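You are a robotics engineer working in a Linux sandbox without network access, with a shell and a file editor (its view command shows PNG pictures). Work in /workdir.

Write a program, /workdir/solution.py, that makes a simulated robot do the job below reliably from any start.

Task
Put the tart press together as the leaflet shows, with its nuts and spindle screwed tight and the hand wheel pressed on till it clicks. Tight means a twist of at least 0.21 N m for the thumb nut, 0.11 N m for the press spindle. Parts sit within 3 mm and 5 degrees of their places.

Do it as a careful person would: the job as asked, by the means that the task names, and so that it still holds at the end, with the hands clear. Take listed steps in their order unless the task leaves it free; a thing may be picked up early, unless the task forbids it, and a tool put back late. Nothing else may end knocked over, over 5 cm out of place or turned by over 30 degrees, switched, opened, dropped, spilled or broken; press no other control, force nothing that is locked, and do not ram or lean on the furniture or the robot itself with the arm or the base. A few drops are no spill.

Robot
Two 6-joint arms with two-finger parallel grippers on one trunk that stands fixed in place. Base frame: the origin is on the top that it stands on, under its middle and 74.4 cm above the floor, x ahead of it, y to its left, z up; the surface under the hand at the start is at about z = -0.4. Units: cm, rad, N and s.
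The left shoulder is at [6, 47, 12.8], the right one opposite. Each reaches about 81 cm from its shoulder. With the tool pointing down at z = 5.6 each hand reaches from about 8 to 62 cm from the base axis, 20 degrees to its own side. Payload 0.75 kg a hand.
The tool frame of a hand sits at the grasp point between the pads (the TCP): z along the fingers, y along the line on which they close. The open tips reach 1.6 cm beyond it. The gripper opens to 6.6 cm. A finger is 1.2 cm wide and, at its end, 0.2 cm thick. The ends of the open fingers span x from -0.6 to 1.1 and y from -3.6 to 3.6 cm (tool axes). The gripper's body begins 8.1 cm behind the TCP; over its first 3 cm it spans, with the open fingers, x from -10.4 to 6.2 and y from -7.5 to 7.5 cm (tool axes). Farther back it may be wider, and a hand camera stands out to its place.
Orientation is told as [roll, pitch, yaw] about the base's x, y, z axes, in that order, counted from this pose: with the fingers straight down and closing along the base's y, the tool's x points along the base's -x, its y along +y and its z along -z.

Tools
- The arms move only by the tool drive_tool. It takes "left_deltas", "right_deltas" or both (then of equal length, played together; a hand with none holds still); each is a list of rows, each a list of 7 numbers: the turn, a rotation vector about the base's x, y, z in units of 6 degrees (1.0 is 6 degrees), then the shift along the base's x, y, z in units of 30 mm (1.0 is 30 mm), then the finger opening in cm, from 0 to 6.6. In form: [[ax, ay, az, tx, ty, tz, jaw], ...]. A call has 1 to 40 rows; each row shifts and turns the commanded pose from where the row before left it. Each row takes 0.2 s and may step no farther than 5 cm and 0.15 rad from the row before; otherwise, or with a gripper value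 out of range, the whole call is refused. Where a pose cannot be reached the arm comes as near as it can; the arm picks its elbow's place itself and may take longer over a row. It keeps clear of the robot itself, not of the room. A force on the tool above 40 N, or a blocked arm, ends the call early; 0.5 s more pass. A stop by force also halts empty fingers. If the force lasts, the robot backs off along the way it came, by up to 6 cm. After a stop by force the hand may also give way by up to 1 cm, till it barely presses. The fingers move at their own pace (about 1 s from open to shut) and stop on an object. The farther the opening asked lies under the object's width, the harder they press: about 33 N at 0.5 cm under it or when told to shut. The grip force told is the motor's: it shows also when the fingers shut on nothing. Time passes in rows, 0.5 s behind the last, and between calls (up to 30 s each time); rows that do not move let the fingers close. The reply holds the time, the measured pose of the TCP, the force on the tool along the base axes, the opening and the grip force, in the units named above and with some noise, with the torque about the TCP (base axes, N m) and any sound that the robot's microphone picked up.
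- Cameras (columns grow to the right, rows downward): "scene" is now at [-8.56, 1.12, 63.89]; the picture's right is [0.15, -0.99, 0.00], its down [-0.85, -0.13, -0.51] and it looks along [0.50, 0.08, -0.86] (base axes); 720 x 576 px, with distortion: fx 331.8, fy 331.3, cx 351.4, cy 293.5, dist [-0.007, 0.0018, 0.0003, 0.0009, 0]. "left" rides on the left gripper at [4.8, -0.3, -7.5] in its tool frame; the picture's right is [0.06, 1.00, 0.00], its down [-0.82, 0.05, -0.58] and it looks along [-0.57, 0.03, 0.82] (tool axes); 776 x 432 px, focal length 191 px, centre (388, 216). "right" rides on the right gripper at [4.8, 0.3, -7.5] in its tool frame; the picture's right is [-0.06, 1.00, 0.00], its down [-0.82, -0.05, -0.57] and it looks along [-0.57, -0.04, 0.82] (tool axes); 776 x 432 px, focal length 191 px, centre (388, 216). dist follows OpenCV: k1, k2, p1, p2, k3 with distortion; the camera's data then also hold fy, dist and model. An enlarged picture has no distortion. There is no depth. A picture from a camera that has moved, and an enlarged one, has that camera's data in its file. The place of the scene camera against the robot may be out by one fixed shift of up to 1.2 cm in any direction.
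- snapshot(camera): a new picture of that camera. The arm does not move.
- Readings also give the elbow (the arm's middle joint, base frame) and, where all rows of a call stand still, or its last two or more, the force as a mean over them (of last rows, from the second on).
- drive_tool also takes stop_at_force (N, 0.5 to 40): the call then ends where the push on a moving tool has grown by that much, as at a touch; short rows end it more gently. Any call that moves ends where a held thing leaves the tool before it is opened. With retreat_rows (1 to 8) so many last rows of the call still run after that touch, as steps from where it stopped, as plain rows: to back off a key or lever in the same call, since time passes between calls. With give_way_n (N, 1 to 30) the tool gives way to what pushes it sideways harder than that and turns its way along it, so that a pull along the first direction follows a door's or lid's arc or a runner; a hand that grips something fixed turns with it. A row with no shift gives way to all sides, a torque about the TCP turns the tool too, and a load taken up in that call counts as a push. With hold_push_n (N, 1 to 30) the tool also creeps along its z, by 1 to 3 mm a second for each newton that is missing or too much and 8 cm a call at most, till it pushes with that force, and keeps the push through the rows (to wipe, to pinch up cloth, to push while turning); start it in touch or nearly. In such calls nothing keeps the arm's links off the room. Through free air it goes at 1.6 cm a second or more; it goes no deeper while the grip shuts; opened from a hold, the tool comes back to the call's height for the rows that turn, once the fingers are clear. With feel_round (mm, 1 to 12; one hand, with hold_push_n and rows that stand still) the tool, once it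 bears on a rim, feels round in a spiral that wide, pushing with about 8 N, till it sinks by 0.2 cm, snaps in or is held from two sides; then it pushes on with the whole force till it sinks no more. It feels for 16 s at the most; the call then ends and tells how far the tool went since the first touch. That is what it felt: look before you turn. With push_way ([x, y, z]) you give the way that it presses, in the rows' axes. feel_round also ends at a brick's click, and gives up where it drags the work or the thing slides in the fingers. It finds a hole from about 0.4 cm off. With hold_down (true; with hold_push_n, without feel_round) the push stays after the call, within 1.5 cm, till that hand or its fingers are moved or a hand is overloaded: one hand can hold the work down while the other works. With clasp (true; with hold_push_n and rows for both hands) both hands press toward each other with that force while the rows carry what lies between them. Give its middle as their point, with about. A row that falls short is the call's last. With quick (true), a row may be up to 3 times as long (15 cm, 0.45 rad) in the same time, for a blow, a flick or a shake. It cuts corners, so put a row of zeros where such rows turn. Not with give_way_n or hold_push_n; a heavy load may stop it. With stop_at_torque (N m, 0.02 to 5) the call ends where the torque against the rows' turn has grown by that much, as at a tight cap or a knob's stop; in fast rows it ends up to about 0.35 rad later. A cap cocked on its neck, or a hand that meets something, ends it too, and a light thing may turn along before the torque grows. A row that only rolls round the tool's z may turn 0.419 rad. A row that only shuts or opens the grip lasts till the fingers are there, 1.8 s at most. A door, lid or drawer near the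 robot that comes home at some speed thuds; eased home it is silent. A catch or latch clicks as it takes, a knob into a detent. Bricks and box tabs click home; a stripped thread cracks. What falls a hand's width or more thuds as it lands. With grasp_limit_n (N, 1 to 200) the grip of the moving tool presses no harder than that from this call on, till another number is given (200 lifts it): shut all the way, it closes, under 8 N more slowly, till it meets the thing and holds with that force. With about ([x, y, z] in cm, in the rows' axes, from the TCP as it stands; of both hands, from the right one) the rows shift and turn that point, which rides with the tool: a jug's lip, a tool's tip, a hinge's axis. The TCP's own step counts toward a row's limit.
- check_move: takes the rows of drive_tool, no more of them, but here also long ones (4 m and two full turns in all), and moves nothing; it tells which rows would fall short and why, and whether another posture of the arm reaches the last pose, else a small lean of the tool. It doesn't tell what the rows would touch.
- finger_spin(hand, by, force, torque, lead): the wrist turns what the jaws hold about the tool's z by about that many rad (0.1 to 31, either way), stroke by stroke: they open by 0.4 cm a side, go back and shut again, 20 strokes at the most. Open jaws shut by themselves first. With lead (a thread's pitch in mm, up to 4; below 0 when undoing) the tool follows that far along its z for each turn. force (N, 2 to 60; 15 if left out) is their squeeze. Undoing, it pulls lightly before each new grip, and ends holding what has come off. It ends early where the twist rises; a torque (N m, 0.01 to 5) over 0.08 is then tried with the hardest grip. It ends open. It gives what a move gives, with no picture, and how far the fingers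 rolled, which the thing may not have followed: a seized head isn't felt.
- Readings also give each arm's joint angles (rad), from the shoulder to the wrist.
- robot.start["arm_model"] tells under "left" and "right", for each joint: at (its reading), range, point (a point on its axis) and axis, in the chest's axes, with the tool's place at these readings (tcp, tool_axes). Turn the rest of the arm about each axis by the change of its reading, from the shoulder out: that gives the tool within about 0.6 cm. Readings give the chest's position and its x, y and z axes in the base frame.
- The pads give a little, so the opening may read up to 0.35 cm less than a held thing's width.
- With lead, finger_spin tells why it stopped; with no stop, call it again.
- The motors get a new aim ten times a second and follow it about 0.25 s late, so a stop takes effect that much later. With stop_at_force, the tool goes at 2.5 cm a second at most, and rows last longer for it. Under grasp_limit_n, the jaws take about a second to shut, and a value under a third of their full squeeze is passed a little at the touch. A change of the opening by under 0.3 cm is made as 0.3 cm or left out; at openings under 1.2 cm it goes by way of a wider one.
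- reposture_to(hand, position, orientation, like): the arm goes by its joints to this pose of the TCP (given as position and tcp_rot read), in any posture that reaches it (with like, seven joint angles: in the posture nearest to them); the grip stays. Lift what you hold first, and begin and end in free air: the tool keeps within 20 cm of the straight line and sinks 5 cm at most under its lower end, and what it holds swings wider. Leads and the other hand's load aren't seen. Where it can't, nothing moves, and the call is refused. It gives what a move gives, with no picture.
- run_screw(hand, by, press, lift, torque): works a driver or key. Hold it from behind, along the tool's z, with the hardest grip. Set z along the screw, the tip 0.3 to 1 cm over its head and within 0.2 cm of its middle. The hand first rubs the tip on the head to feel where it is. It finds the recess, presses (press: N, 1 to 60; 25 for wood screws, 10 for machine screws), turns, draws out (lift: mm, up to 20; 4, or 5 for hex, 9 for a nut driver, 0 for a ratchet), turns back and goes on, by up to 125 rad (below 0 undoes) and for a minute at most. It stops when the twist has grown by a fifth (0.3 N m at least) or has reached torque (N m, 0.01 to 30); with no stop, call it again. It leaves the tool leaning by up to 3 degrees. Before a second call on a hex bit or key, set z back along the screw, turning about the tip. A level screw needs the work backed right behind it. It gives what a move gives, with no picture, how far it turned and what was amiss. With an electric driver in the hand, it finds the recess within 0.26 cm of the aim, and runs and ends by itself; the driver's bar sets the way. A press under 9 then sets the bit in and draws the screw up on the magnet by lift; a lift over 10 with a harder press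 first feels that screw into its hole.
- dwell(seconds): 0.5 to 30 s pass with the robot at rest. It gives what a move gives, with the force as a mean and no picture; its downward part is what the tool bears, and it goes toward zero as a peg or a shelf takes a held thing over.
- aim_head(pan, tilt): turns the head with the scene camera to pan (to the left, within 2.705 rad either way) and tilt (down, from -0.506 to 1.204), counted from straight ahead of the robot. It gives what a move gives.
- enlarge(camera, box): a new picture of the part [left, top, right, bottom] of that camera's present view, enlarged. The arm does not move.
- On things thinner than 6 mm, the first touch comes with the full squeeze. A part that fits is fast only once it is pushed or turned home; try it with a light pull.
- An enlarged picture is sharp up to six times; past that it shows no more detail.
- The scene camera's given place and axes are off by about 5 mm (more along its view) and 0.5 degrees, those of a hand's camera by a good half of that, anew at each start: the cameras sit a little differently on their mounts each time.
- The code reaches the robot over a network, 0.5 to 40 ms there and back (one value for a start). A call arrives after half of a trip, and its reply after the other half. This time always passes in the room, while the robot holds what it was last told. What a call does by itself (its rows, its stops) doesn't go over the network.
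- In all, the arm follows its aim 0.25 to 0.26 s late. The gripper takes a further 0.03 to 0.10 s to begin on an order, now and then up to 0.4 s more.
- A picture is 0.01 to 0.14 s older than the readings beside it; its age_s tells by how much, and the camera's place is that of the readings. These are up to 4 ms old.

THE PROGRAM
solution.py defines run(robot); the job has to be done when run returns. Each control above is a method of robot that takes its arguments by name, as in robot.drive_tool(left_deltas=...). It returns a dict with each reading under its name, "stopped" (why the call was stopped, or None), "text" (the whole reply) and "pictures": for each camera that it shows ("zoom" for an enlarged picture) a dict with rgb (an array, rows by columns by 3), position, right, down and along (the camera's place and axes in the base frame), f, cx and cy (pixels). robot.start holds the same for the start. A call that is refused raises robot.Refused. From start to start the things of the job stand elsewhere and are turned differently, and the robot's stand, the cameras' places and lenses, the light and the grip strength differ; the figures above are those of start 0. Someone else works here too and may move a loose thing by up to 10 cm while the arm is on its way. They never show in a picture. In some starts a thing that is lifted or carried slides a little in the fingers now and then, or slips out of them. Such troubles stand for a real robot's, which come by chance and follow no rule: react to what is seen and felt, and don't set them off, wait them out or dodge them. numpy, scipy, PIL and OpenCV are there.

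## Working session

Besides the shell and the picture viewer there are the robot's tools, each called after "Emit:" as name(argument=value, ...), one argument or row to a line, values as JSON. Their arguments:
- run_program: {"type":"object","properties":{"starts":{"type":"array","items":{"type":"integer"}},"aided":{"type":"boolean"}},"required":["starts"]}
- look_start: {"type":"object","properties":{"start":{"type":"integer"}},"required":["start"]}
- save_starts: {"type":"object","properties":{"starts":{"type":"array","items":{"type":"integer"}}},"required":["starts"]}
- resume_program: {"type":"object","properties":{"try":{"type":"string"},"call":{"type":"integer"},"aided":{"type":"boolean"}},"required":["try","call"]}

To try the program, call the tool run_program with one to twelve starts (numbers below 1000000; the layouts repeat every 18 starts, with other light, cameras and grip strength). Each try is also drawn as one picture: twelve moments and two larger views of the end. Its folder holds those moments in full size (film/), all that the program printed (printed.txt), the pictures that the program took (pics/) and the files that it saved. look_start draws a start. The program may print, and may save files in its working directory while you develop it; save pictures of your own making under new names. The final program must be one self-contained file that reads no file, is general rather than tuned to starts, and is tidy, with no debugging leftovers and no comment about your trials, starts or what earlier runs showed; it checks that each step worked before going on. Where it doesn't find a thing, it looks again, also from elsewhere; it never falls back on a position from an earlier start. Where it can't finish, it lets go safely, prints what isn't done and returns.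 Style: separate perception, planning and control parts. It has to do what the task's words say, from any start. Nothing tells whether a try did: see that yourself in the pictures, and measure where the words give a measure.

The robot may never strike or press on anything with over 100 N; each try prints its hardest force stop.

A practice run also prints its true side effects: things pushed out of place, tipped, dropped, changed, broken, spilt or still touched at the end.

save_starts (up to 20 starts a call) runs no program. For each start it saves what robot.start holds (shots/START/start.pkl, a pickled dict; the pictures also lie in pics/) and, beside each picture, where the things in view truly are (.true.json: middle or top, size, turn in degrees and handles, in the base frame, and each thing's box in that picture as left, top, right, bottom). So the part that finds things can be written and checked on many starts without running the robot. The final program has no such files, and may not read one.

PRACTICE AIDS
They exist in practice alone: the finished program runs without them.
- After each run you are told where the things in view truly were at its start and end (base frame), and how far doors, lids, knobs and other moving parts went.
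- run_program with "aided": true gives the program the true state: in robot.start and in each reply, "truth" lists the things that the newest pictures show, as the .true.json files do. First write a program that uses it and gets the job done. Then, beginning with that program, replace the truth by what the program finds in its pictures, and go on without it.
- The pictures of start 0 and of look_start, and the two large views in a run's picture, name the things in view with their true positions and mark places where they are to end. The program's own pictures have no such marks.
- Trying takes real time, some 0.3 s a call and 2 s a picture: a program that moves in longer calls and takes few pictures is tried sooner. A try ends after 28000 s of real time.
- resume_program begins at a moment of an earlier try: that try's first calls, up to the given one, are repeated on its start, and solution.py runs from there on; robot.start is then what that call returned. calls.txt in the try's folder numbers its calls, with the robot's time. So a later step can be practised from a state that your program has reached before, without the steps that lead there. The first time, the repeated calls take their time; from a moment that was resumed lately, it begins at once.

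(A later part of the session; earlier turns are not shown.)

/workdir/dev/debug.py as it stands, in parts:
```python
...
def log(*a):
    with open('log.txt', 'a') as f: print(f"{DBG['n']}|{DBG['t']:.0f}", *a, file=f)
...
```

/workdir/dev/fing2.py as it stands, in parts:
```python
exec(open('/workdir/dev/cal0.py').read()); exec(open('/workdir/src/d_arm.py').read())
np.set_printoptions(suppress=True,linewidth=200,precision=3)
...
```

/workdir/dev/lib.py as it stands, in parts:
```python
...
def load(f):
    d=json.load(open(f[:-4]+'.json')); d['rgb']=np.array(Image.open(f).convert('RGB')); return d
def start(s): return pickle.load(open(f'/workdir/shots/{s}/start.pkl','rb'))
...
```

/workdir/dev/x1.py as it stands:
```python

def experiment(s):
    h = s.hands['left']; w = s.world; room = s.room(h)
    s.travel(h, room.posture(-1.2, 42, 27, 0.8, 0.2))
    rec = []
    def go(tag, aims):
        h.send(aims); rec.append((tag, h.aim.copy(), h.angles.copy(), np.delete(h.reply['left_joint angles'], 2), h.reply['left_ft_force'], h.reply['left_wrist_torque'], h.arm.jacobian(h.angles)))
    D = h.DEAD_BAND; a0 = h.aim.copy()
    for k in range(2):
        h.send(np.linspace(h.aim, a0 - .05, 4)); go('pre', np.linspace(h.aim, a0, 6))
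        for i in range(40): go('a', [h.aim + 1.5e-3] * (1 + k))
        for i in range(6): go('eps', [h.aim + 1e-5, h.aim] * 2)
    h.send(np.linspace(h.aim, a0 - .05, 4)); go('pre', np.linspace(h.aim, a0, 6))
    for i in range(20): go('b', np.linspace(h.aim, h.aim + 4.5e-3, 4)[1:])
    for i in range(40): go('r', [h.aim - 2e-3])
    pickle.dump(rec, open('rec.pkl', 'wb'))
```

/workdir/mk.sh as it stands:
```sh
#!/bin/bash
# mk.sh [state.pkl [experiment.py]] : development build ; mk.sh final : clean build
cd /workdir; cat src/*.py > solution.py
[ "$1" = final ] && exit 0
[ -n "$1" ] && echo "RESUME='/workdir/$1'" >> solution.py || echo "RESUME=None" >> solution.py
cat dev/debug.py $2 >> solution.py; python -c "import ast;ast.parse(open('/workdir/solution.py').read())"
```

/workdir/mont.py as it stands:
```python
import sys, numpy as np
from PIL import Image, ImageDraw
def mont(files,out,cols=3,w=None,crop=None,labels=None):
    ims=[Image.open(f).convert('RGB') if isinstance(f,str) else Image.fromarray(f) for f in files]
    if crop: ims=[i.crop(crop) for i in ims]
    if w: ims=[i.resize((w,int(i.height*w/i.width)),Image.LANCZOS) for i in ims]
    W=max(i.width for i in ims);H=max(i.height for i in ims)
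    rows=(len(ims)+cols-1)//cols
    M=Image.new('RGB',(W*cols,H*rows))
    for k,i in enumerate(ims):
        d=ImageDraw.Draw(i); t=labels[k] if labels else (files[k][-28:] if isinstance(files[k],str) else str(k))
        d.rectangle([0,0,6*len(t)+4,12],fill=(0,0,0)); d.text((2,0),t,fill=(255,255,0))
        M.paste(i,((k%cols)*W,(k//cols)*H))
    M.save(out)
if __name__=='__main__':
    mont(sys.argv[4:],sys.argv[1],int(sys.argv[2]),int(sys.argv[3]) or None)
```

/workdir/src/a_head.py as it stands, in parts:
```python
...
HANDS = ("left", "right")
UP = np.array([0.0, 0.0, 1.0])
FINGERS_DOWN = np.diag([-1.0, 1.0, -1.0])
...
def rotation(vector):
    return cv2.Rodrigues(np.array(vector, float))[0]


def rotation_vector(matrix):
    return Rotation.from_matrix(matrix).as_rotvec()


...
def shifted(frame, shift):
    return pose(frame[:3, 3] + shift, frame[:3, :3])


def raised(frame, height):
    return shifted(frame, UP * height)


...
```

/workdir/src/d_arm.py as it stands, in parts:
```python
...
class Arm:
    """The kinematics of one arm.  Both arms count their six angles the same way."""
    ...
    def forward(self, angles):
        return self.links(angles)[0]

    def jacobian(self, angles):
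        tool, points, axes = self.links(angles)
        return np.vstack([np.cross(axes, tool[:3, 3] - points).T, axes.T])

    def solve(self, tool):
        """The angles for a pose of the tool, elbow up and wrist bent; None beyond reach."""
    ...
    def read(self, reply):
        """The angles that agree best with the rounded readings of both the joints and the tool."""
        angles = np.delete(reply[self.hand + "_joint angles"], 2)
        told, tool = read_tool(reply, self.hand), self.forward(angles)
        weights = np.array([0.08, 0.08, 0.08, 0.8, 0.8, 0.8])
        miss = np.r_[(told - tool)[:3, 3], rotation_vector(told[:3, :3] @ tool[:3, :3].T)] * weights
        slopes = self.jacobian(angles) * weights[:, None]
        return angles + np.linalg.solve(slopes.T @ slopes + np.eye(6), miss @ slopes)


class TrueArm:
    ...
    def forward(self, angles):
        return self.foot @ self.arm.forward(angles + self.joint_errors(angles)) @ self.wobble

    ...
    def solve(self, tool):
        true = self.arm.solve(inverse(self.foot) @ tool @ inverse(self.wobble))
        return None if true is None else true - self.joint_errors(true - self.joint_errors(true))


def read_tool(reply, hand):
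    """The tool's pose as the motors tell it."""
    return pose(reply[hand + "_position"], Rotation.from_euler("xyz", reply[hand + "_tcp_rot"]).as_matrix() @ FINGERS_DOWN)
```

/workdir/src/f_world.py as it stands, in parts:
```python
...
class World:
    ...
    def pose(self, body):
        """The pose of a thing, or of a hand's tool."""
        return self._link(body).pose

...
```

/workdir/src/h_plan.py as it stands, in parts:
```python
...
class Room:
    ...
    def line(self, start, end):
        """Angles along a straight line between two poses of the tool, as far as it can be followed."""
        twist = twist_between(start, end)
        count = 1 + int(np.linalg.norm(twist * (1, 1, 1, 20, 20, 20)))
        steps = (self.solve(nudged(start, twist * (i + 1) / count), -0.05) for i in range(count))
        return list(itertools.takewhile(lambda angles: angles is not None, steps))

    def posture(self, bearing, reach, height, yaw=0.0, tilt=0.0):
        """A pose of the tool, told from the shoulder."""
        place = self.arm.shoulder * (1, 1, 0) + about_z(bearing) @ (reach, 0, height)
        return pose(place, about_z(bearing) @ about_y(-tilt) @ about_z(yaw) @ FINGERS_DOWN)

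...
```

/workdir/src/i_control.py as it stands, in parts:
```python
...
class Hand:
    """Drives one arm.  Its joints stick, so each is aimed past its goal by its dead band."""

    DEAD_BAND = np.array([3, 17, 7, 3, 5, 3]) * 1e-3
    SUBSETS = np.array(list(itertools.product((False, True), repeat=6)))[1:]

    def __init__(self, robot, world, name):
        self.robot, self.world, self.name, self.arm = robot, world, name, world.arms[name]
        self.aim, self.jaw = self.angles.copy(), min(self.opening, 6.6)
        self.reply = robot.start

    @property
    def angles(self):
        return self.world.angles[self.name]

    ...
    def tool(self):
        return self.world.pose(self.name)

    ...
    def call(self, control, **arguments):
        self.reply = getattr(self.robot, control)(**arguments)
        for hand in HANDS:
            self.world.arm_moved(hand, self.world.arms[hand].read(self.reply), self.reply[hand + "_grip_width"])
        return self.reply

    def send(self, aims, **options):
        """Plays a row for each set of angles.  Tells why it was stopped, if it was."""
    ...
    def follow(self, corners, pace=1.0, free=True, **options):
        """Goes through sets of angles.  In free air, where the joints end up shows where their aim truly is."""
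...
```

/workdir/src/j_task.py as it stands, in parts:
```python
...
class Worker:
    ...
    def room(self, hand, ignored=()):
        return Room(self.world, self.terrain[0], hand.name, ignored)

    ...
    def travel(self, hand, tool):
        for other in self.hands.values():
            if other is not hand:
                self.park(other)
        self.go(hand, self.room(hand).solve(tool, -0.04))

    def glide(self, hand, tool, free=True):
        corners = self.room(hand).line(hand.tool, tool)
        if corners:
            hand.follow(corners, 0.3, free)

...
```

Emit:
resume_program(
  try="009_start0",
  call=116,
)

```text
start 0: the program ran to its end; ended at 173 s after 1 calls; force stops 0; side effects: none; picture: runs/012_start0/film.png
truly, at the start (base frame, cm): tart press base middle [39.3, 13.4, 7.9], turned -93.0 degrees; centring peg middle [48.9, 22.4, 0.4], turned 146.0 degrees; cup die middle [25.4, -15.6, 0.9], turned 173.0 degrees; fluted tart tin middle [47.6, -21.2, 0.6], turned -179.0 degrees; pillar spring middle [50.8, -14.0, 3.1], turned 16.0 degrees; guide bush middle [20.6, 16.3, 0.7], turned 64.0 degrees; shell punch middle [34.9, -15.5, 2.3], turned -53.0 degrees; centring peg middle [41.4, -6.4, 0.4], turned -138.0 degrees; cup die middle [25.7, 6.0, 0.9], turned 112.0 degrees; fluted tart tin middle [49.2, -1.5, 0.6], turned 118.0 degrees; pillar spring middle [27.5, -22.5, 3.1], turned 85.0 degrees; guide bush middle [17.6, 7.3, 0.7], turned 20.0 degrees; shell punch middle [9.9, -28.0, 2.3], turned 97.0 degrees; punch plate middle [16.9, 26.2, 0.2], turned 160.0 degrees; pressure bar middle [47.8, 37.3, 0.2], turned 132.0 degrees; press bridge middle [38.1, 40.4, 0.8], turned -89.0 degrees
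truly, at the end (base frame, cm): tart press base middle [39.3, 13.4, 7.9], turned -93.0 degrees; centring peg middle [48.9, 22.4, 0.4], turned 146.0 degrees; cup die middle [25.4, -15.6, 0.9], turned 173.0 degrees; fluted tart tin middle [47.6, -21.2, 0.6], turned -179.0 degrees; pillar spring middle [50.8, -14.0, 3.1], turned 16.0 degrees; guide bush middle [20.6, 16.3, 0.7], turned 64.0 degrees; shell punch middle [34.9, -15.5, 2.3], turned -53.0 degrees; centring peg middle [39.1, 9.6, 2.6], turned -60.0 degrees; cup die middle [25.7, 6.0, 0.9], turned 112.0 degrees; fluted tart tin middle [49.2, -1.5, 0.6], turned 118.0 degrees; pillar spring middle [27.5, -22.5, 3.1], turned 85.0 degrees; guide bush middle [17.6, 7.3, 0.7], turned 20.0 degrees; shell punch middle [9.9, -28.0, 2.3], turned 97.0 degrees; punch plate middle [16.9, 26.2, 0.2], turned 160.0 degrees; pressure bar middle [47.8, 37.3, 0.2], turned 132.0 degrees; press bridge middle [38.1, 40.4, 0.8], turned -89.0 degrees
EXC
```

```bash
cd /workdir; tail -5 runs/012_start0/log.txt; python - <<'E'
exec(open('/workdir/dev/lib.py').read())
s=start(0); np.set_printoptions(precision=4)
for h in HANDS:
    a=Arm(s,h); print(a.solve(read_tool(s,h)), s[h+'_joint angles'], s['arm_model'][h]['range'])
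r=pickle.load(open('runs/011_start0/rec.pkl','rb'))[-1]; print(r[3],r[4])
L=pickle.load(open('runs/004_start0/log.pkl','rb')); print(type(L),len(L))
n=0
for r in L:
    for x in (r if isinstance(r,(tuple,list)) else [r]):
        if isinstance(x,dict) and 'left_position' in x:
            n+=1
            if n%15==0:
              for h in HANDS: print(h,Arm(s,h).solve(read_tool(x,h)),np.delete(x[h+'_joint angles'],2))
E
```

```text
  File "solution.py", line 1513, in follow
    raise Setback(f"the {self.name} arm ended {off:.0f} cm off")
<run_path>.Setback: the left arm ended 83 cm off

117|173 END real 3 cpu 1
[-0.8656  0.0852  1.2267  0.0019  1.8426 -0.8651] [0.866, 0.084, 0.0, 1.227, -0.002, 1.843, 0.864] [[-3.05433, 3.05433], [-1.81514, 1.22173], [0.0, 0.0], [0.03491, 3.10669], [-3.05433, 3.05433], [-1.8326, 2.19911], [-3.05433, 3.05433]]
[1.0563 0.3319 1.0226 0.0017 1.7984 1.0547] [1.056, 0.333, 0.0, 1.019, 0.003, 1.801, 1.054] [[-3.05433, 3.05433], [-1.81514, 1.22173], [0.0, 0.0], [0.03491, 3.10669], [-3.05433, 3.05433], [-1.8326, 2.19911], [-3.05433, 3.05433]]
[1.548, 0.241, 0.0, 1.227, 0.005, 1.634, 1.58] [-1.5485  0.242   1.2265 -0.0047  1.635  -1.5799]
<class 'list'> 141
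left [ 0.2138 -0.5935  1.8448 -0.0134  1.8981  0.2055] [-0.215 -0.593  1.845  0.014  1.899 -0.208]
right [ 0.6671  0.7809  0.2953 -0.1121  2.09    1.7598] [ 0.667  0.794  0.267 -0.112  2.105  1.758]
left [ 0.2138 -0.5935  1.8448 -0.0134  1.8981  0.2055] [-0.215 -0.593  1.845  0.014  1.899 -0.208]
right [ 0.5668  0.1846  1.3021 -0.0767  1.6127  0.9743] [ 0.567  0.185  1.3   -0.077  1.614  0.974]
left [-1.0883  0.6052  0.6506 -0.2453  1.8396 -0.71  ] [1.087 0.604 0.654 0.246 1.838 0.709]
right [-0.459  -0.503   1.8048 -0.0112  1.7545  0.1494] [-0.457 -0.503  1.803 -0.012  1.756  0.15 ]
left [-0.9525  0.5919  0.6911  0.4127  1.7215 -2.6462] [ 0.953  0.592  0.693 -0.412  1.721  2.644]
right [-0.4588 -0.5025  1.8038 -0.0112  1.755   0.1496] [-0.457 -0.503  1.803 -0.01   1.756  0.15 ]
```

```bash
cd /workdir; python - <<'E'
p='/workdir/src/d_arm.py'; s=open(p).read()
s=s.replace('''np.delete(reply[self.hand + "_joint angles"], 2)
''','''np.delete(reply[self.hand + "_joint angles"], 2) * ((-1, 1, 1, -1, 1, -1) if self.hand == "left" else 1)
''')
open(p,'w').write(s)
E
cat > dev/plot.py <<'E'
import numpy as np,cv2
def plot(panels,out='/tmp/m.png',W=1200,H=130,names=None):
    im=np.full((H*len(panels),W,3),255,np.uint8)
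    for i,P in enumerate(panels):
        P=np.atleast_2d(P); lo,hi=np.nanmin(P),np.nanmax(P); hi+=1e-9
        Y=lambda v:int(H*i+H-6-(v-lo)/(hi-lo)*(H-12))
        cv2.line(im,(0,H*i),(W,H*i),(0,0,0))
        if lo<0<hi: cv2.line(im,(0,Y(0)),(W,Y(0)),(190,190,190))
        for c,v in zip(((200,0,0),(0,0,220),(0,140,0),(0,150,200)),P):
            pts=np.array([(45+int(k*(W-50)/len(v)),Y(x)) for k,x in enumerate(v)],np.int32)
            cv2.polylines(im,[pts],False,c,1,cv2.LINE_AA)
            for p in pts: cv2.circle(im,tuple(map(int,p)),2,c,-1)
        cv2.putText(im,f'{hi:.1f}',(0,H*i+14),0,.45,(0,0,0)); cv2.putText(im,f'{lo:.1f}',(0,H*i+H-4),0,.45,(0,0,0))
        if names: cv2.putText(im,names[i],(0,H*i+H//2),0,.45,(0,0,0))
    cv2.imwrite(out,im)
E
./mk.sh runs/009_start0/st/116.pkl dev/x1.py
```

```text
(no output)
```

Emit:
resume_program(
  try="009_start0",
  call=116,
)

```text
start 0: the program ran to its end; ended at 317 s after 159 calls; force stops 0; side effects: none; picture: runs/013_start0/film.png
truly, at the start (base frame, cm): tart press base middle [39.3, 13.4, 7.9], turned -93.0 degrees; centring peg middle [48.9, 22.4, 0.4], turned 146.0 degrees; cup die middle [25.4, -15.6, 0.9], turned 173.0 degrees; fluted tart tin middle [47.6, -21.2, 0.6], turned -179.0 degrees; pillar spring middle [50.8, -14.0, 3.1], turned 16.0 degrees; guide bush middle [20.6, 16.3, 0.7], turned 64.0 degrees; shell punch middle [34.9, -15.5, 2.3], turned -53.0 degrees; centring peg middle [41.4, -6.4, 0.4], turned -138.0 degrees; cup die middle [25.7, 6.0, 0.9], turned 112.0 degrees; fluted tart tin middle [49.2, -1.5, 0.6], turned 118.0 degrees; pillar spring middle [27.5, -22.5, 3.1], turned 85.0 degrees; guide bush middle [17.6, 7.3, 0.7], turned 20.0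 degrees; shell punch middle [9.9, -28.0, 2.3], turned 97.0 degrees; punch plate middle [16.9, 26.2, 0.2], turned 160.0 degrees; pressure bar middle [47.8, 37.3, 0.2], turned 132.0 degrees; press bridge middle [38.1, 40.4, 0.8], turned -89.0 degrees
truly, at the end (base frame, cm): tart press base middle [39.3, 13.4, 7.9], turned -93.0 degrees; centring peg middle [48.9, 22.4, 0.4], turned 146.0 degrees; cup die middle [25.4, -15.6, 0.9], turned 173.0 degrees; fluted tart tin middle [47.6, -21.2, 0.6], turned -179.0 degrees; pillar spring middle [50.8, -14.0, 3.1], turned 16.0 degrees; guide bush middle [20.6, 16.3, 0.7], turned 64.0 degrees; shell punch middle [34.9, -15.5, 2.3], turned -53.0 degrees; centring peg middle [39.1, 9.6, 2.6], turned -60.0 degrees; cup die middle [25.7, 6.0, 0.9], turned 112.0 degrees; fluted tart tin middle [49.2, -1.5, 0.6], turned 118.0 degrees; pillar spring middle [27.5, -22.5, 3.1], turned 85.0 degrees; guide bush middle [17.6, 7.3, 0.7], turned 20.0 degrees; shell punch middle [9.9, -28.0, 2.3], turned 97.0 degrees; punch plate middle [16.9, 26.2, 0.2], turned 160.0 degrees; pressure bar middle [47.8, 37.3, 0.2], turned 132.0 degrees; press bridge middle [38.1, 40.4, 0.8], turned -89.0 degrees
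```

```bash
cd /workdir; python - <<'E'
import pickle,sys; sys.path.insert(0,'dev')
from plot import *
rec=pickle.load(open('runs/013_start0/rec.pkl','rb'))
plot(np.array([(r[1]-r[2])*1e3 for r in rec]).T)
E
```

```text
(no output)
```

View /tmp/m.png

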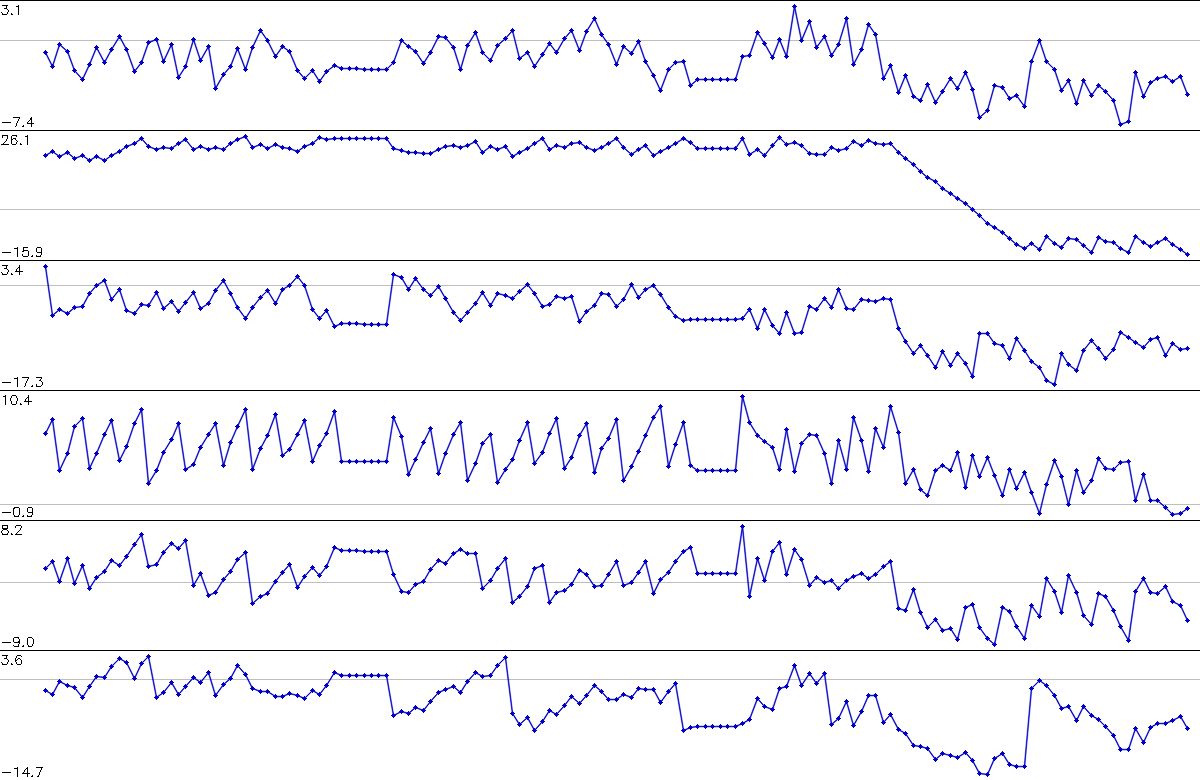

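```bash
cd /workdir; cat > /tmp/q.py <<'E'
exec(open('/workdir/dev/lib.py').read()); sys.path.insert(0,'dev')
from plot import *
rec=pickle.load(open('runs/013_start0/rec.pkl','rb')); arm=Arm(start(0),'left')
sel=list(range(1,41))+list(range(48,88))
A=np.array([rec[i][1] for i in sel]);Q=np.array([rec[i][2] for i in sel]); off=(A-Q).mean(0)
def co(q):
    T=arm.forward(q); return np.r_[T[:3,3]*10,Rotation.from_matrix(T[:3,:3]@FINGERS_DOWN).as_euler('xyz')*1e3]
C=np.array([co(a) for a in A]); M=np.array([co(q+off) for q in Q])
print('step',np.diff(C[:40],axis=0)[[0,-1]]); print(C[0],A[0])
plot([[(M-C)[:40,k],(M-C)[40:,k]] for k in range(6)]+[[(Q-A+off)[:40,k]*1e3,(Q-A+off)[40:,k]*1e3] for k in range(6)],W=800,H=90,names='x y z r p w 1 2 3 4 5 6'.split())
E
python /tmp/q.py
```

```text
step [[ 0.75  0.63 -1.19  4.46  2.04 -0.4 ]
 [ 0.64  0.8  -1.05  4.14  2.55 -0.1 ]]
[ 217.74   77.68  270.87 -124.21 -152.85 -430.94] [-1.2   0.09  1.32  0.02  1.53 -0.75]
```

View /tmp/m.png

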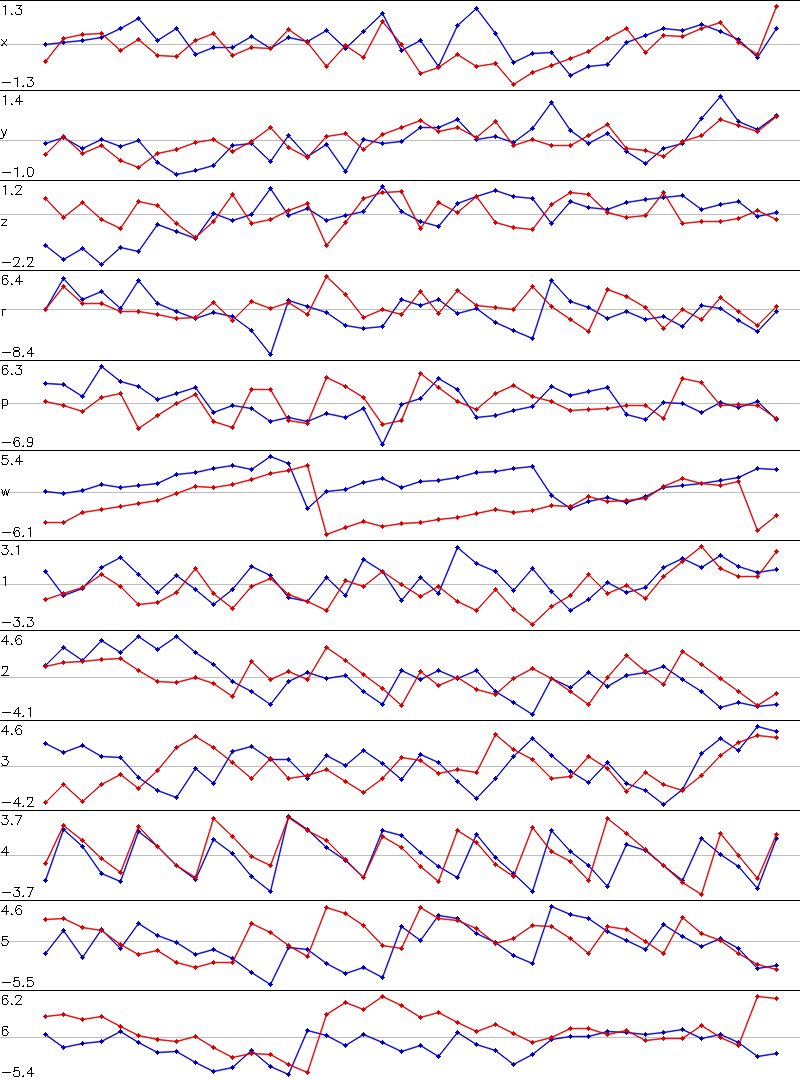

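```bash
cd /workdir; cat > dev/x1.py <<'E'

def experiment(s):
    h = s.hands['left']; w = s.world; room = s.room(h)
    s.go(h, h.arm.solve(pose(h.arm.shoulder * (1, 1, 0) + (0, -36, 22), FINGERS_DOWN)))
    rec = []
    def go(tag, row, n=0):
        r = h.call('drive_tool', left_deltas=[[*map(float, np.r_[np.array(row[:3]) * 1e-3 / np.radians(6), np.array(row[3:]) / 30]), h.jaw]] + [[0] * 6 + [h.jaw]] * n)
        rec.append((tag, h.arm.forward(h.angles), h.angles.copy()))
    go('pre', [0, 0, 20, 0, 0, 0], 3)
    for k in range(2):
        for i in range(36): go(f'yaw1_{k}', [0, 0, 1, 0, 0, 0])
        for i in range(16): go(f'yaw13_{k}', [0, 0, 13, 0, 0, 0])
        go('pre', [0, 0, 0, 5, 0, 0], 3)
        for i in range(36): go(f'x.15_{k}', [0, 0, 0, .15, 0, 0])
        for i in range(16): go(f'x1.3_{k}', [0, 0, 0, 1.3, 0, 0])
        go('pre', [0, 20, 0, 0, 0, 0], 3)
        for i in range(30): go(f'ry1_{k}', [0, 1.5, 0, 0, 0, 0])
        for i in range(6): go('pre', [0, 0, 100, 0, 0, 0], 1)
    pickle.dump(rec, open('rec.pkl', 'wb'))
E
cat > dev/x1a.py <<'E'
exec(open('/workdir/dev/lib.py').read())
rec=pickle.load(open(sys.argv[1]+'/rec.pkl','rb'))
f=lambda v,t:' '.join(f'{x:.1f}' if abs(x)>t else '.' for x in v)
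for tag in dict.fromkeys(r[0] for r in rec):
    if tag=='pre': continue
    D=np.array([np.r_[(b[1]-a[1])[:3,3]*10,rotation_vector(b[1][:3,:3]@a[1][:3,:3].T)*1e3] for a,b in zip(rec,rec[1:]) if b[0]==tag])
    print(tag,f(D[:,5],.5) if tag[0]=='y' else f(D[:,0],.08) if tag[0]=='x' else f(D[:,4],.5))
E
./mk.sh runs/009_start0/st/116.pkl dev/x1.py
```

```text
(no output)
```

Emit:
resume_program(
  try="009_start0",
  call=116,
)

```text
start 0: the program ran to its end; ended at 385 s after 286 calls; force stops 0; side effects: none; picture: runs/014_start0/film.png
truly, at the start (base frame, cm): tart press base middle [39.3, 13.4, 7.9], turned -93.0 degrees; centring peg middle [48.9, 22.4, 0.4], turned 146.0 degrees; cup die middle [25.4, -15.6, 0.9], turned 173.0 degrees; fluted tart tin middle [47.6, -21.2, 0.6], turned -179.0 degrees; pillar spring middle [50.8, -14.0, 3.1], turned 16.0 degrees; guide bush middle [20.6, 16.3, 0.7], turned 64.0 degrees; shell punch middle [34.9, -15.5, 2.3], turned -53.0 degrees; centring peg middle [41.4, -6.4, 0.4], turned -138.0 degrees; cup die middle [25.7, 6.0, 0.9], turned 112.0 degrees; fluted tart tin middle [49.2, -1.5, 0.6], turned 118.0 degrees; pillar spring middle [27.5, -22.5, 3.1], turned 85.0 degrees; guide bush middle [17.6, 7.3, 0.7], turned 20.0 degrees; shell punch middle [9.9, -28.0, 2.3], turned 97.0 degrees; punch plate middle [16.9, 26.2, 0.2], turned 160.0 degrees; pressure bar middle [47.8, 37.3, 0.2], turned 132.0 degrees; press bridge middle [38.1, 40.4, 0.8], turned -89.0 degrees
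truly, at the end (base frame, cm): tart press base middle [39.3, 13.4, 7.9], turned -93.0 degrees; centring peg middle [48.9, 22.4, 0.4], turned 146.0 degrees; cup die middle [25.4, -15.6, 0.9], turned 173.0 degrees; fluted tart tin middle [47.6, -21.2, 0.6], turned -179.0 degrees; pillar spring middle [50.8, -14.0, 3.1], turned 16.0 degrees; guide bush middle [20.6, 16.3, 0.7], turned 64.0 degrees; shell punch middle [34.9, -15.5, 2.3], turned -53.0 degrees; centring peg middle [39.1, 9.6, 2.6], turned -60.0 degrees; cup die middle [25.7, 6.0, 0.9], turned 112.0 degrees; fluted tart tin middle [49.2, -1.5, 0.6], turned 118.0 degrees; pillar spring middle [27.5, -22.5, 3.1], turned 85.0 degrees; guide bush middle [17.6, 7.3, 0.7], turned 20.0 degrees; shell punch middle [9.9, -28.0, 2.3], turned 97.0 degrees; punch plate middle [16.9, 26.2, 0.2], turned 160.0 degrees; pressure bar middle [47.8, 37.3, 0.2], turned 132.0 degrees; press bridge middle [38.1, 40.4, 0.8], turned -89.0 degrees
```

```bash
cd /workdir; python dev/x1a.py runs/014_start0
```

```text
yaw1_0 0.9 . . . 6.9 . . . . 1.5 . 7.9 . . . . . . 5.2 . . . . . . 5.4 . . 1.8 1.8 . . 5.4 . . .
yaw13_0 13.4 14.1 10.4 15.5 7.1 16.5 16.7 7.1 14.1 13.6 14.4 11.5 11.7 18.1 9.3 16.1
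x.15_0 . . . . . 0.8 0.1 . -0.1 . 0.9 . . . . . . . . . . . . . . 1.0 . . . 1.1 . . . . . 0.1
x1.3_0 1.0 1.6 1.5 1.5 1.5 . 2.1 1.8 0.9 0.7 2.2 0.9 1.1 2.0 1.4 0.8
ry1_0 . . . 7.0 . . . . 9.6 . . . . . . 9.6 . . . . 9.2 0.6 . . . . . 9.1 . .
yaw1_1 . 6.6 . . . . . 1.6 5.1 . . 2.1 . . . . 4.1 1.6 . . . 0.8 5.5 . . . . . 6.5 . . . . . 4.4 2.0
yaw13_1 14.4 5.0 15.7 18.6 13.0 5.9 15.9 14.1 14.5 7.1 11.2 17.7 14.4 15.4 5.5 19.3
x.15_1 . 0.4 . . . 0.3 . . 0.4 0.6 . . . . . . . 0.4 . 0.1 . . . 0.4 . . 0.4 . . 0.3 0.4 . . . . 0.4
x1.3_1 1.5 0.6 1.5 1.1 1.7 1.1 1.3 1.4 0.8 1.8 0.8 1.2 1.8 0.8 1.9 0.6
ry1_1 . . . . . . 2.3 0.6 4.1 1.8 1.6 1.9 0.8 . . 3.4 . 3.4 3.1 1.0 3.3 . 3.1 . . 4.7 . 3.9 . .
```

```bash
cd /workdir; cat > /tmp/q.py <<'E'
exec(open('/workdir/dev/lib.py').read()); sys.path.insert(0,'dev')
from plot import *
rec=pickle.load(open('runs/014_start0/rec.pkl','rb'))
# replay the commanded pose, starting from the first measured one
T=rec[0][1].copy(); rows=[]
for k in range(2):
    rows+=[[0,0,1,0,0,0]]*36+[[0,0,13,0,0,0]]*16+[[0,0,0,5,0,0]]+[[0,0,0,.15,0,0]]*36+[[0,0,0,1.3,0,0]]*16+[[0,20,0,0,0,0]]+[[0,1.5,0,0,0,0]]*30+[[0,0,100,0,0,0]]*6
E=[];V=[]
for row,r in zip(rows,rec[1:]):
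    T=pose(T[:3,3]+np.array(row[3:])/10,rotation(np.array(row[:3])*1e-3)@T[:3,:3])
    E.append(np.r_[(r[1]-T)[:3,3]*10,rotation_vector(r[1][:3,:3]@T[:3,:3].T)*1e3]); 
E=np.array(E)
plot(E.T,W=1500,H=120,names='x y z rx ry rz'.split())
E
python /tmp/q.py
```

```text
(no output)
```

View /tmp/m.png

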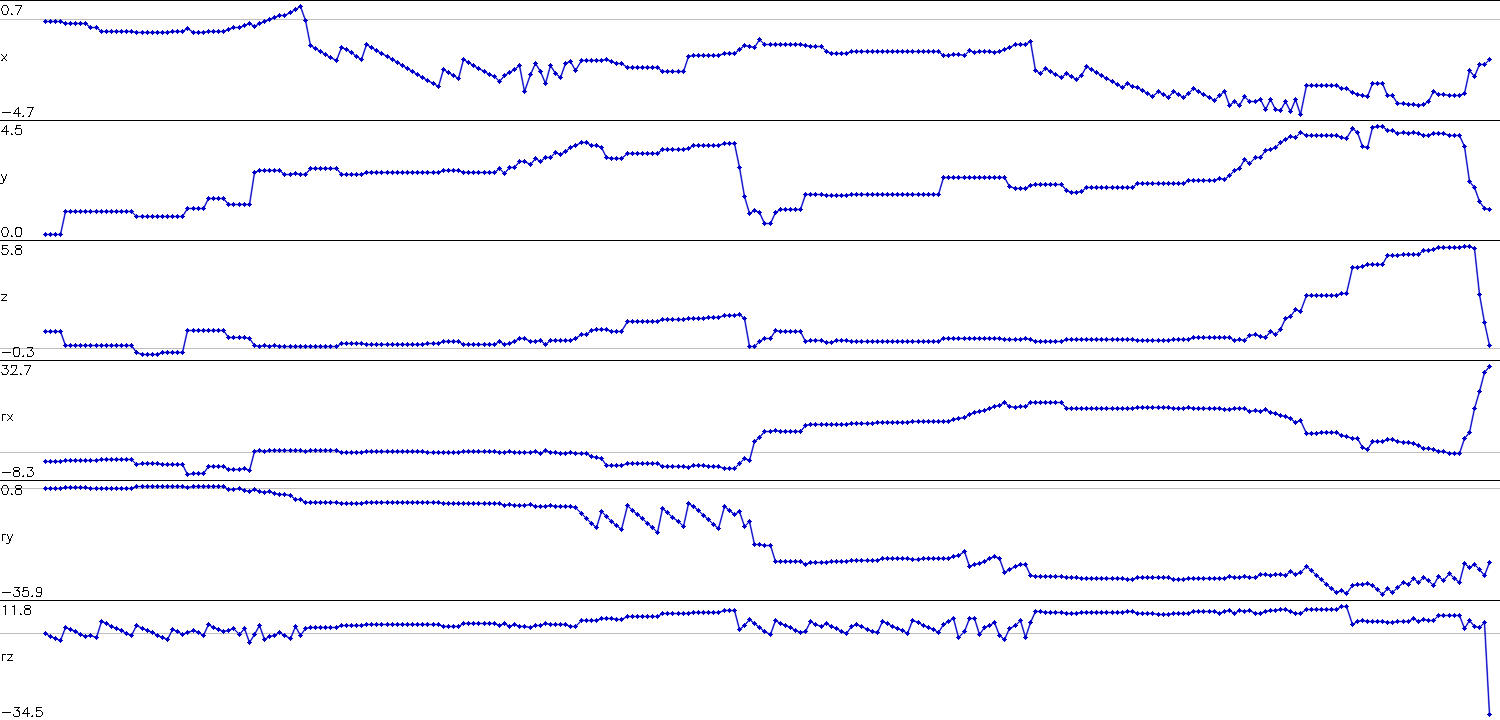

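```bash
cd /workdir; cat > /tmp/q.py <<'E'
exec(open('/workdir/dev/lib.py').read()); sys.path.insert(0,'dev')
from plot import *
rec=pickle.load(open('runs/013_start0/rec.pkl','rb'))
E=np.array([(r[1]-r[2])*1e3 for r in rec]); T=np.array([-r[6].T@np.r_[np.array(r[4])/100,r[5]] for r in rec])
P=[]
for j in range(6):
    sel=np.r_[5:41,50:88]; k=np.polyfit(E[:,j],T[:,j],1); k2=np.polyfit(E[sel,j],T[sel,j],1)
    print(j,'all',k*1e3,'fwd',k2*1e3,'corr',np.corrcoef(E[sel,j],T[sel,j])[0,1].round(2),'T fwd',T[sel,j].mean().round(2),T[sel,j].std().round(3),'rev',T[-18:,j].mean().round(2),'noise',T[42:47,j].std().round(3))
    P.append([E[:,j],(T[:,j]-T[:,j].mean())/T[:,j].std()*E[:,j].std()+E[:,j].mean()])
plot(P,W=1400)
E
python /tmp/q.py
```

```text
0 all [ 60.62 171.81] fwd [ -2.04 118.29] corr -0.01 T fwd 0.12 0.27 rev -0.23 noise 0.26
1 all [  88.17 -865.58] fwd [  120.86 -1443.86] corr 0.41 T fwd 1.23 0.551 rev -1.76 noise 0.147
2 all [107.86 808.82] fwd [-81.75 560.84] corr -0.15 T fwd 0.77 1.095 rev -0.12 noise 0.131
3 all [  29.19 -114.6 ] fwd [ 20.24 -63.41] corr 0.33 T fwd 0.05 0.119 rev -0.17 noise 0.134
4 all [ 36.43 -35.46] fwd [ 110.65 -194.83] corr 0.52 T fwd -0.02 0.505 rev 0.8 noise 0.061
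5 all [ 3.13 24.16] fwd [ 0.82 25.33] corr 0.08 T fwd 0.02 0.027 rev -0.02 noise 0.022
```

View /tmp/m.png

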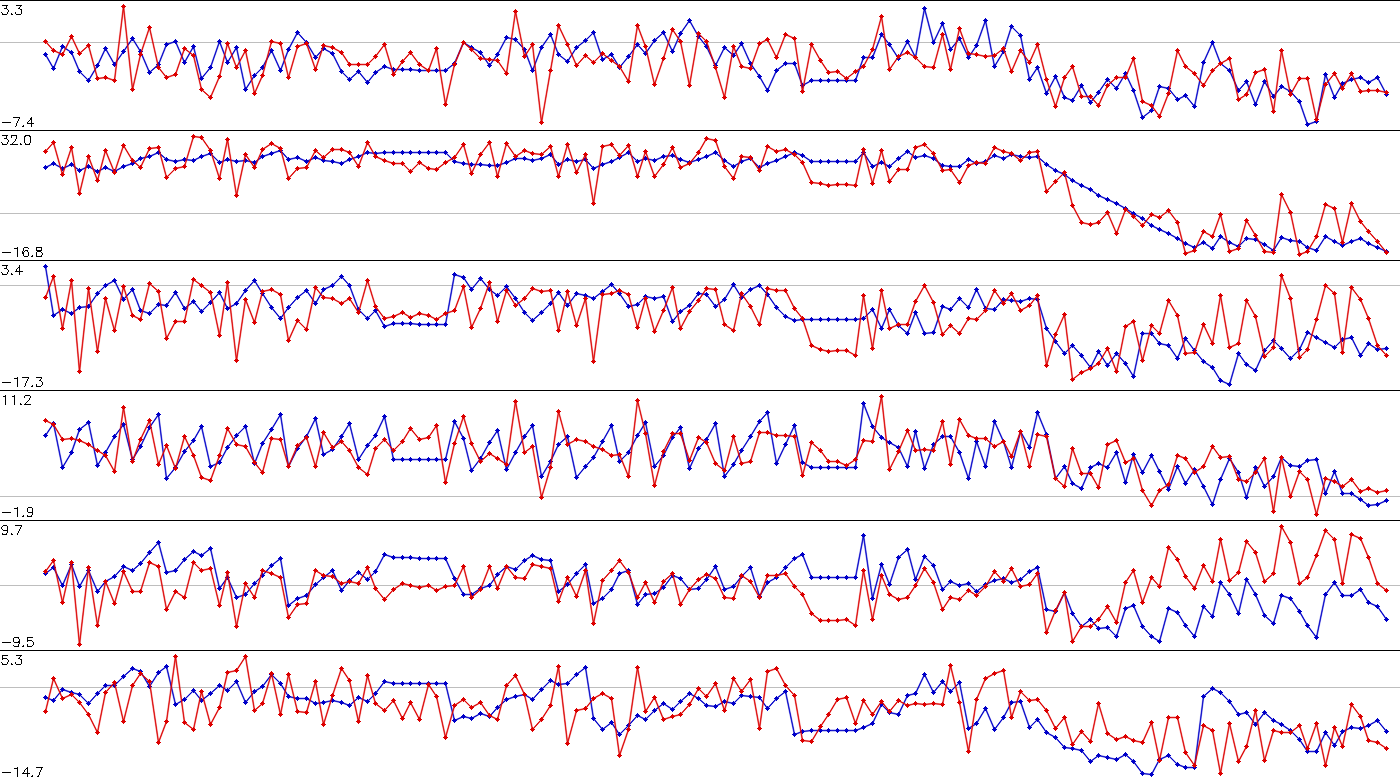

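```bash
cd /workdir
sed -i 's/DEAD_BAND = np.array(\[3, 17, 7, 3, 5, 3\])/DEAD_BAND = np.array([1.4, 16.5, 4.2, 1.4, 2.6, 3.0])/' src/i_control.py
cat > dev/x1.py <<'E'

def experiment(s):
    h = s.hands['left']; w = s.world; room = s.room(h); rng = np.random.default_rng(1); P = UP * 2
    tol = np.array([.05, .05, .15, .025, .025, .02])
    def trim(goal, gain, subsets):
        miss = h.miss(goal, P) / tol * (gain, gain, 1, gain, gain, gain)
        slopes = h.arm.jacobian(h.angles); slopes[:3] += np.cross(slopes[3:].T, h.tool[:3, :3] @ P).T; slopes /= tol[:, None]
        steps = np.array([np.linalg.solve((slopes * u).T @ (slopes * u) + 300 * np.eye(6), miss @ slopes * u) for u in subsets])
        slack = np.abs(h.DEAD_BAND * np.sign(steps) - (h.aim - h.angles))
        scatter = subsets * (5e-4 + 0.1 * slack) * np.linalg.norm(slopes, axis=0)
        h.follow([h.angles + steps[np.argmin(((miss - steps @ slopes.T) ** 2 + scatter ** 2).sum(1))]])
    def cart(goal, gain, dz):
        T = h.arm.forward(h.aim); h.send([h.arm.solve(shifted(T, h.miss(goal, P)[:3] * (gain, gain, 0) - UP * dz))] * 2)
    out = {}
    for trial in range(8):
        goal = room.posture(-2.0 + rng.normal() * .02, rng.uniform(38, 48), (6, 19)[trial % 2], rng.uniform(-1.5, 1.5))
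        s.travel(h, raised(goal, 3))
        for name in ('sub1', 'sub.6', 'cart.7'):
            s.glide(h, shifted(goal, (*rng.normal(size=2) * .2, 3))); s.glide(h, raised(goal, 1.25)); e = [h.miss(raised(goal, 1.25), P)]
            for k in range(9):
                g = raised(goal, max(1 - .25 * k, 0))
                if name[0] == 's': trim(g, float(name[3:]), h.SUBSETS if k < 5 or name == 'sub1' else h.SUBSETS[~h.SUBSETS[:, 1:3].any(1)])
                else: cart(g, .7, .25 * (k < 5))
                e.append(h.miss(g, P))
            out.setdefault(name, []).append(e)
    for name, e in out.items():
        e = np.array(e); r = np.hypot(e[..., 0], e[..., 1]) * 10
        log(name, 'rms', np.sqrt((r ** 2).mean(0)), 'max', r.max(0), 'z', (e[:, 3:, 2] * 10).std().round(1), 'tilt', np.degrees(np.hypot(e[:, 3:, 3], e[:, 3:, 4])).mean().round(1), 'yaw', np.degrees(e[:, 3:, 5].std()).round(2))
E
./mk.sh runs/009_start0/st/116.pkl dev/x1.py
```

```text
(no output)
```

Emit:
resume_program(
  try="009_start0",
  call=116,
)

```text
start 0: the program ran to its end; ended at 169 s after 0 calls; force stops 0; side effects: none; picture: runs/015_start0/film.png
truly, at the start (base frame, cm): tart press base middle [39.3, 13.4, 7.9], turned -93.0 degrees; centring peg middle [48.9, 22.4, 0.4], turned 146.0 degrees; cup die middle [25.4, -15.6, 0.9], turned 173.0 degrees; fluted tart tin middle [47.6, -21.2, 0.6], turned -179.0 degrees; pillar spring middle [50.8, -14.0, 3.1], turned 16.0 degrees; guide bush middle [20.6, 16.3, 0.7], turned 64.0 degrees; shell punch middle [34.9, -15.5, 2.3], turned -53.0 degrees; centring peg middle [41.4, -6.4, 0.4], turned -138.0 degrees; cup die middle [25.7, 6.0, 0.9], turned 112.0 degrees; fluted tart tin middle [49.2,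 -1.5, 0.6], turned 118.0 degrees; pillar spring middle [27.5, -22.5, 3.1], turned 85.0 degrees; guide bush middle [17.6, 7.3, 0.7], turned 20.0 degrees; shell punch middle [9.9, -28.0, 2.3], turned 97.0 degrees; punch plate middle [16.9, 26.2, 0.2], turned 160.0 degrees; pressure bar middle [47.8, 37.3, 0.2], turned 132.0 degrees; press bridge middle [38.1, 40.4, 0.8], turned -89.0 degrees
truly, at the end (base frame, cm): tart press base middle [39.3, 13.4, 7.9], turned -93.0 degrees; centring peg middle [48.9, 22.4, 0.4], turned 146.0 degrees; cup die middle [25.4, -15.6, 0.9], turned 173.0 degrees; fluted tart tin middle [47.6, -21.2, 0.6], turned -179.0 degrees; pillar spring middle [50.8, -14.0, 3.1], turned 16.0 degrees; guide bush middle [20.6, 16.3, 0.7], turned 64.0 degrees; shell punch middle [34.9, -15.5, 2.3], turned -53.0 degrees; centring peg middle [39.1, 9.6, 2.6], turned -60.0 degrees; cup die middle [25.7, 6.0, 0.9], turned 112.0 degrees; fluted tart tin middle [49.2, -1.5, 0.6], turned 118.0 degrees; pillar spring middle [27.5, -22.5, 3.1], turned 85.0 degrees; guide bush middle [17.6, 7.3, 0.7], turned 20.0 degrees; shell punch middle [9.9, -28.0, 2.3], turned 97.0 degrees; punch plate middle [16.9, 26.2, 0.2], turned 160.0 degrees; pressure bar middle [47.8, 37.3, 0.2], turned 132.0 degrees; press bridge middle [38.1, 40.4, 0.8], turned -89.0 degrees
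EXC
```

```bash
cd /workdir; cat runs/015_start0/log.txt
```

```text
116|0   SETBACK no free way for the left arm
116|0 Traceback (most recent call last):
  File "solution.py", line 1885, in run
    if RESUME: (globals().get('experiment') or Fitter.assemble)(restore(Spy(robot), RESUME))
               ~~~~~~~~~~~~~~~~~~~~~~~~~~~~~~~~~~~~~~~~~~~~~~~~^^^^^^^^^^^^^^^^^^^^^^^^^^^^^
  File "solution.py", line 1905, in experiment
    s.travel(h, raised(goal, 3))
    ~~~~~~~~^^^^^^^^^^^^^^^^^^^^
  File "solution.py", line 1587, in travel
    self.go(hand, self.room(hand).solve(tool, -0.04))
    ~~~~~~~^^^^^^^^^^^^^^^^^^^^^^^^^^^^^^^^^^^^^^^^^^
  File "solution.py", line 1580, in go
    raise Setback(f"no free way for the {hand.name} arm")
<run_path>.Setback: no free way for the left arm

116|0 END real 1 cpu 1
```

```bash
cd /workdir; sed -i 's/-2.0 + rng.normal() \* .02, rng.uniform(38, 48)/-1.3 + rng.normal() * .02, rng.uniform(38, 48)/; s/(6, 19)\[trial/(7, 19)[trial/' dev/x1.py; ./mk.sh runs/009_start0/st/116.pkl dev/x1.py
```

```text
(no output)
```

Emit:
resume_program(
  try="009_start0",
  call=116,
)

```text
start 0: the program ran to its end; ended at 465 s after 272 calls; force stops 0; side effects: none; picture: runs/016_start0/film.png
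truly, at the start (base frame, cm): tart press base middle [39.3, 13.4, 7.9], turned -93.0 degrees; centring peg middle [48.9, 22.4, 0.4], turned 146.0 degrees; cup die middle [25.4, -15.6, 0.9], turned 173.0 degrees; fluted tart tin middle [47.6, -21.2, 0.6], turned -179.0 degrees; pillar spring middle [50.8, -14.0, 3.1], turned 16.0 degrees; guide bush middle [20.6, 16.3, 0.7], turned 64.0 degrees; shell punch middle [34.9, -15.5, 2.3], turned -53.0 degrees; centring peg middle [41.4, -6.4, 0.4], turned -138.0 degrees; cup die middle [25.7, 6.0, 0.9], turned 112.0 degrees; fluted tart tin middle [49.2, -1.5, 0.6], turned 118.0 degrees; pillar spring middle [27.5, -22.5, 3.1], turned 85.0 degrees; guide bush middle [17.6, 7.3, 0.7], turned 20.0 degrees; shell punch middle [9.9, -28.0, 2.3], turned 97.0 degrees; punch plate middle [16.9, 26.2, 0.2], turned 160.0 degrees; pressure bar middle [47.8, 37.3, 0.2], turned 132.0 degrees; press bridge middle [38.1, 40.4, 0.8], turned -89.0 degrees
truly, at the end (base frame, cm): tart press base middle [39.3, 13.4, 7.9], turned -93.0 degrees; centring peg middle [48.9, 22.4, 0.4], turned 146.0 degrees; cup die middle [25.4, -15.6, 0.9], turned 173.0 degrees; fluted tart tin middle [47.6, -21.2, 0.6], turned -179.0 degrees; pillar spring middle [50.8, -14.0, 3.1], turned 16.0 degrees; guide bush middle [20.6, 16.3, 0.7], turned 64.0 degrees; centring peg middle [39.1, 9.6, 2.6], turned -60.0 degrees; cup die middle [25.7, 6.0, 0.9], turned 112.0 degrees; fluted tart tin middle [49.2, -1.5, 0.6], turned 118.0 degrees; pillar spring middle [27.5, -22.5, 3.1], turned 85.0 degrees; guide bush middle [18.7, 12.4, 0.7], turned 23.0 degrees; shell punch middle [9.9, -28.0, 2.3], turned 97.0 degrees; punch plate middle [16.9, 26.2,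 0.2], turned 160.0 degrees; pressure bar middle [47.8, 37.3, 0.2], turned 132.0 degrees; press bridge middle [38.1, 40.4, 0.8], turned -89.0 degrees; thumb nut middle [55.1, 48.1, 0.4], turned 86.0 degrees
```

```bash
cd /workdir; tail -8 runs/016_start0/log.txt
```

```text
388|465 sub1 rms [1.1  0.6  0.92 0.72 0.63 0.72 0.74 0.41 1.08 0.86] max [2.02 0.95 1.94 1.21 0.91 1.19 1.44 0.67 2.28 1.71] z 0.8 tilt 0.6 yaw 0.19
388|465 sub.6 rms [0.94 0.98 0.73 0.51 0.8  1.03 0.67 0.51 0.92 0.6 ] max [1.27 1.85 1.14 0.82 1.53 1.89 1.04 1.04 1.97 1.32] z 1.0 tilt 0.8 yaw 0.14
388|465 cart.7 rms [1.21 0.73 0.56 0.72 0.41 0.56 0.52 0.64 0.72 0.77] max [1.98 1.04 0.78 1.04 0.78 0.86 0.87 1.04 1.33 1.59] z 1.1 tilt 0.4 yaw 0.27
388|465 END real 178 cpu 3
```

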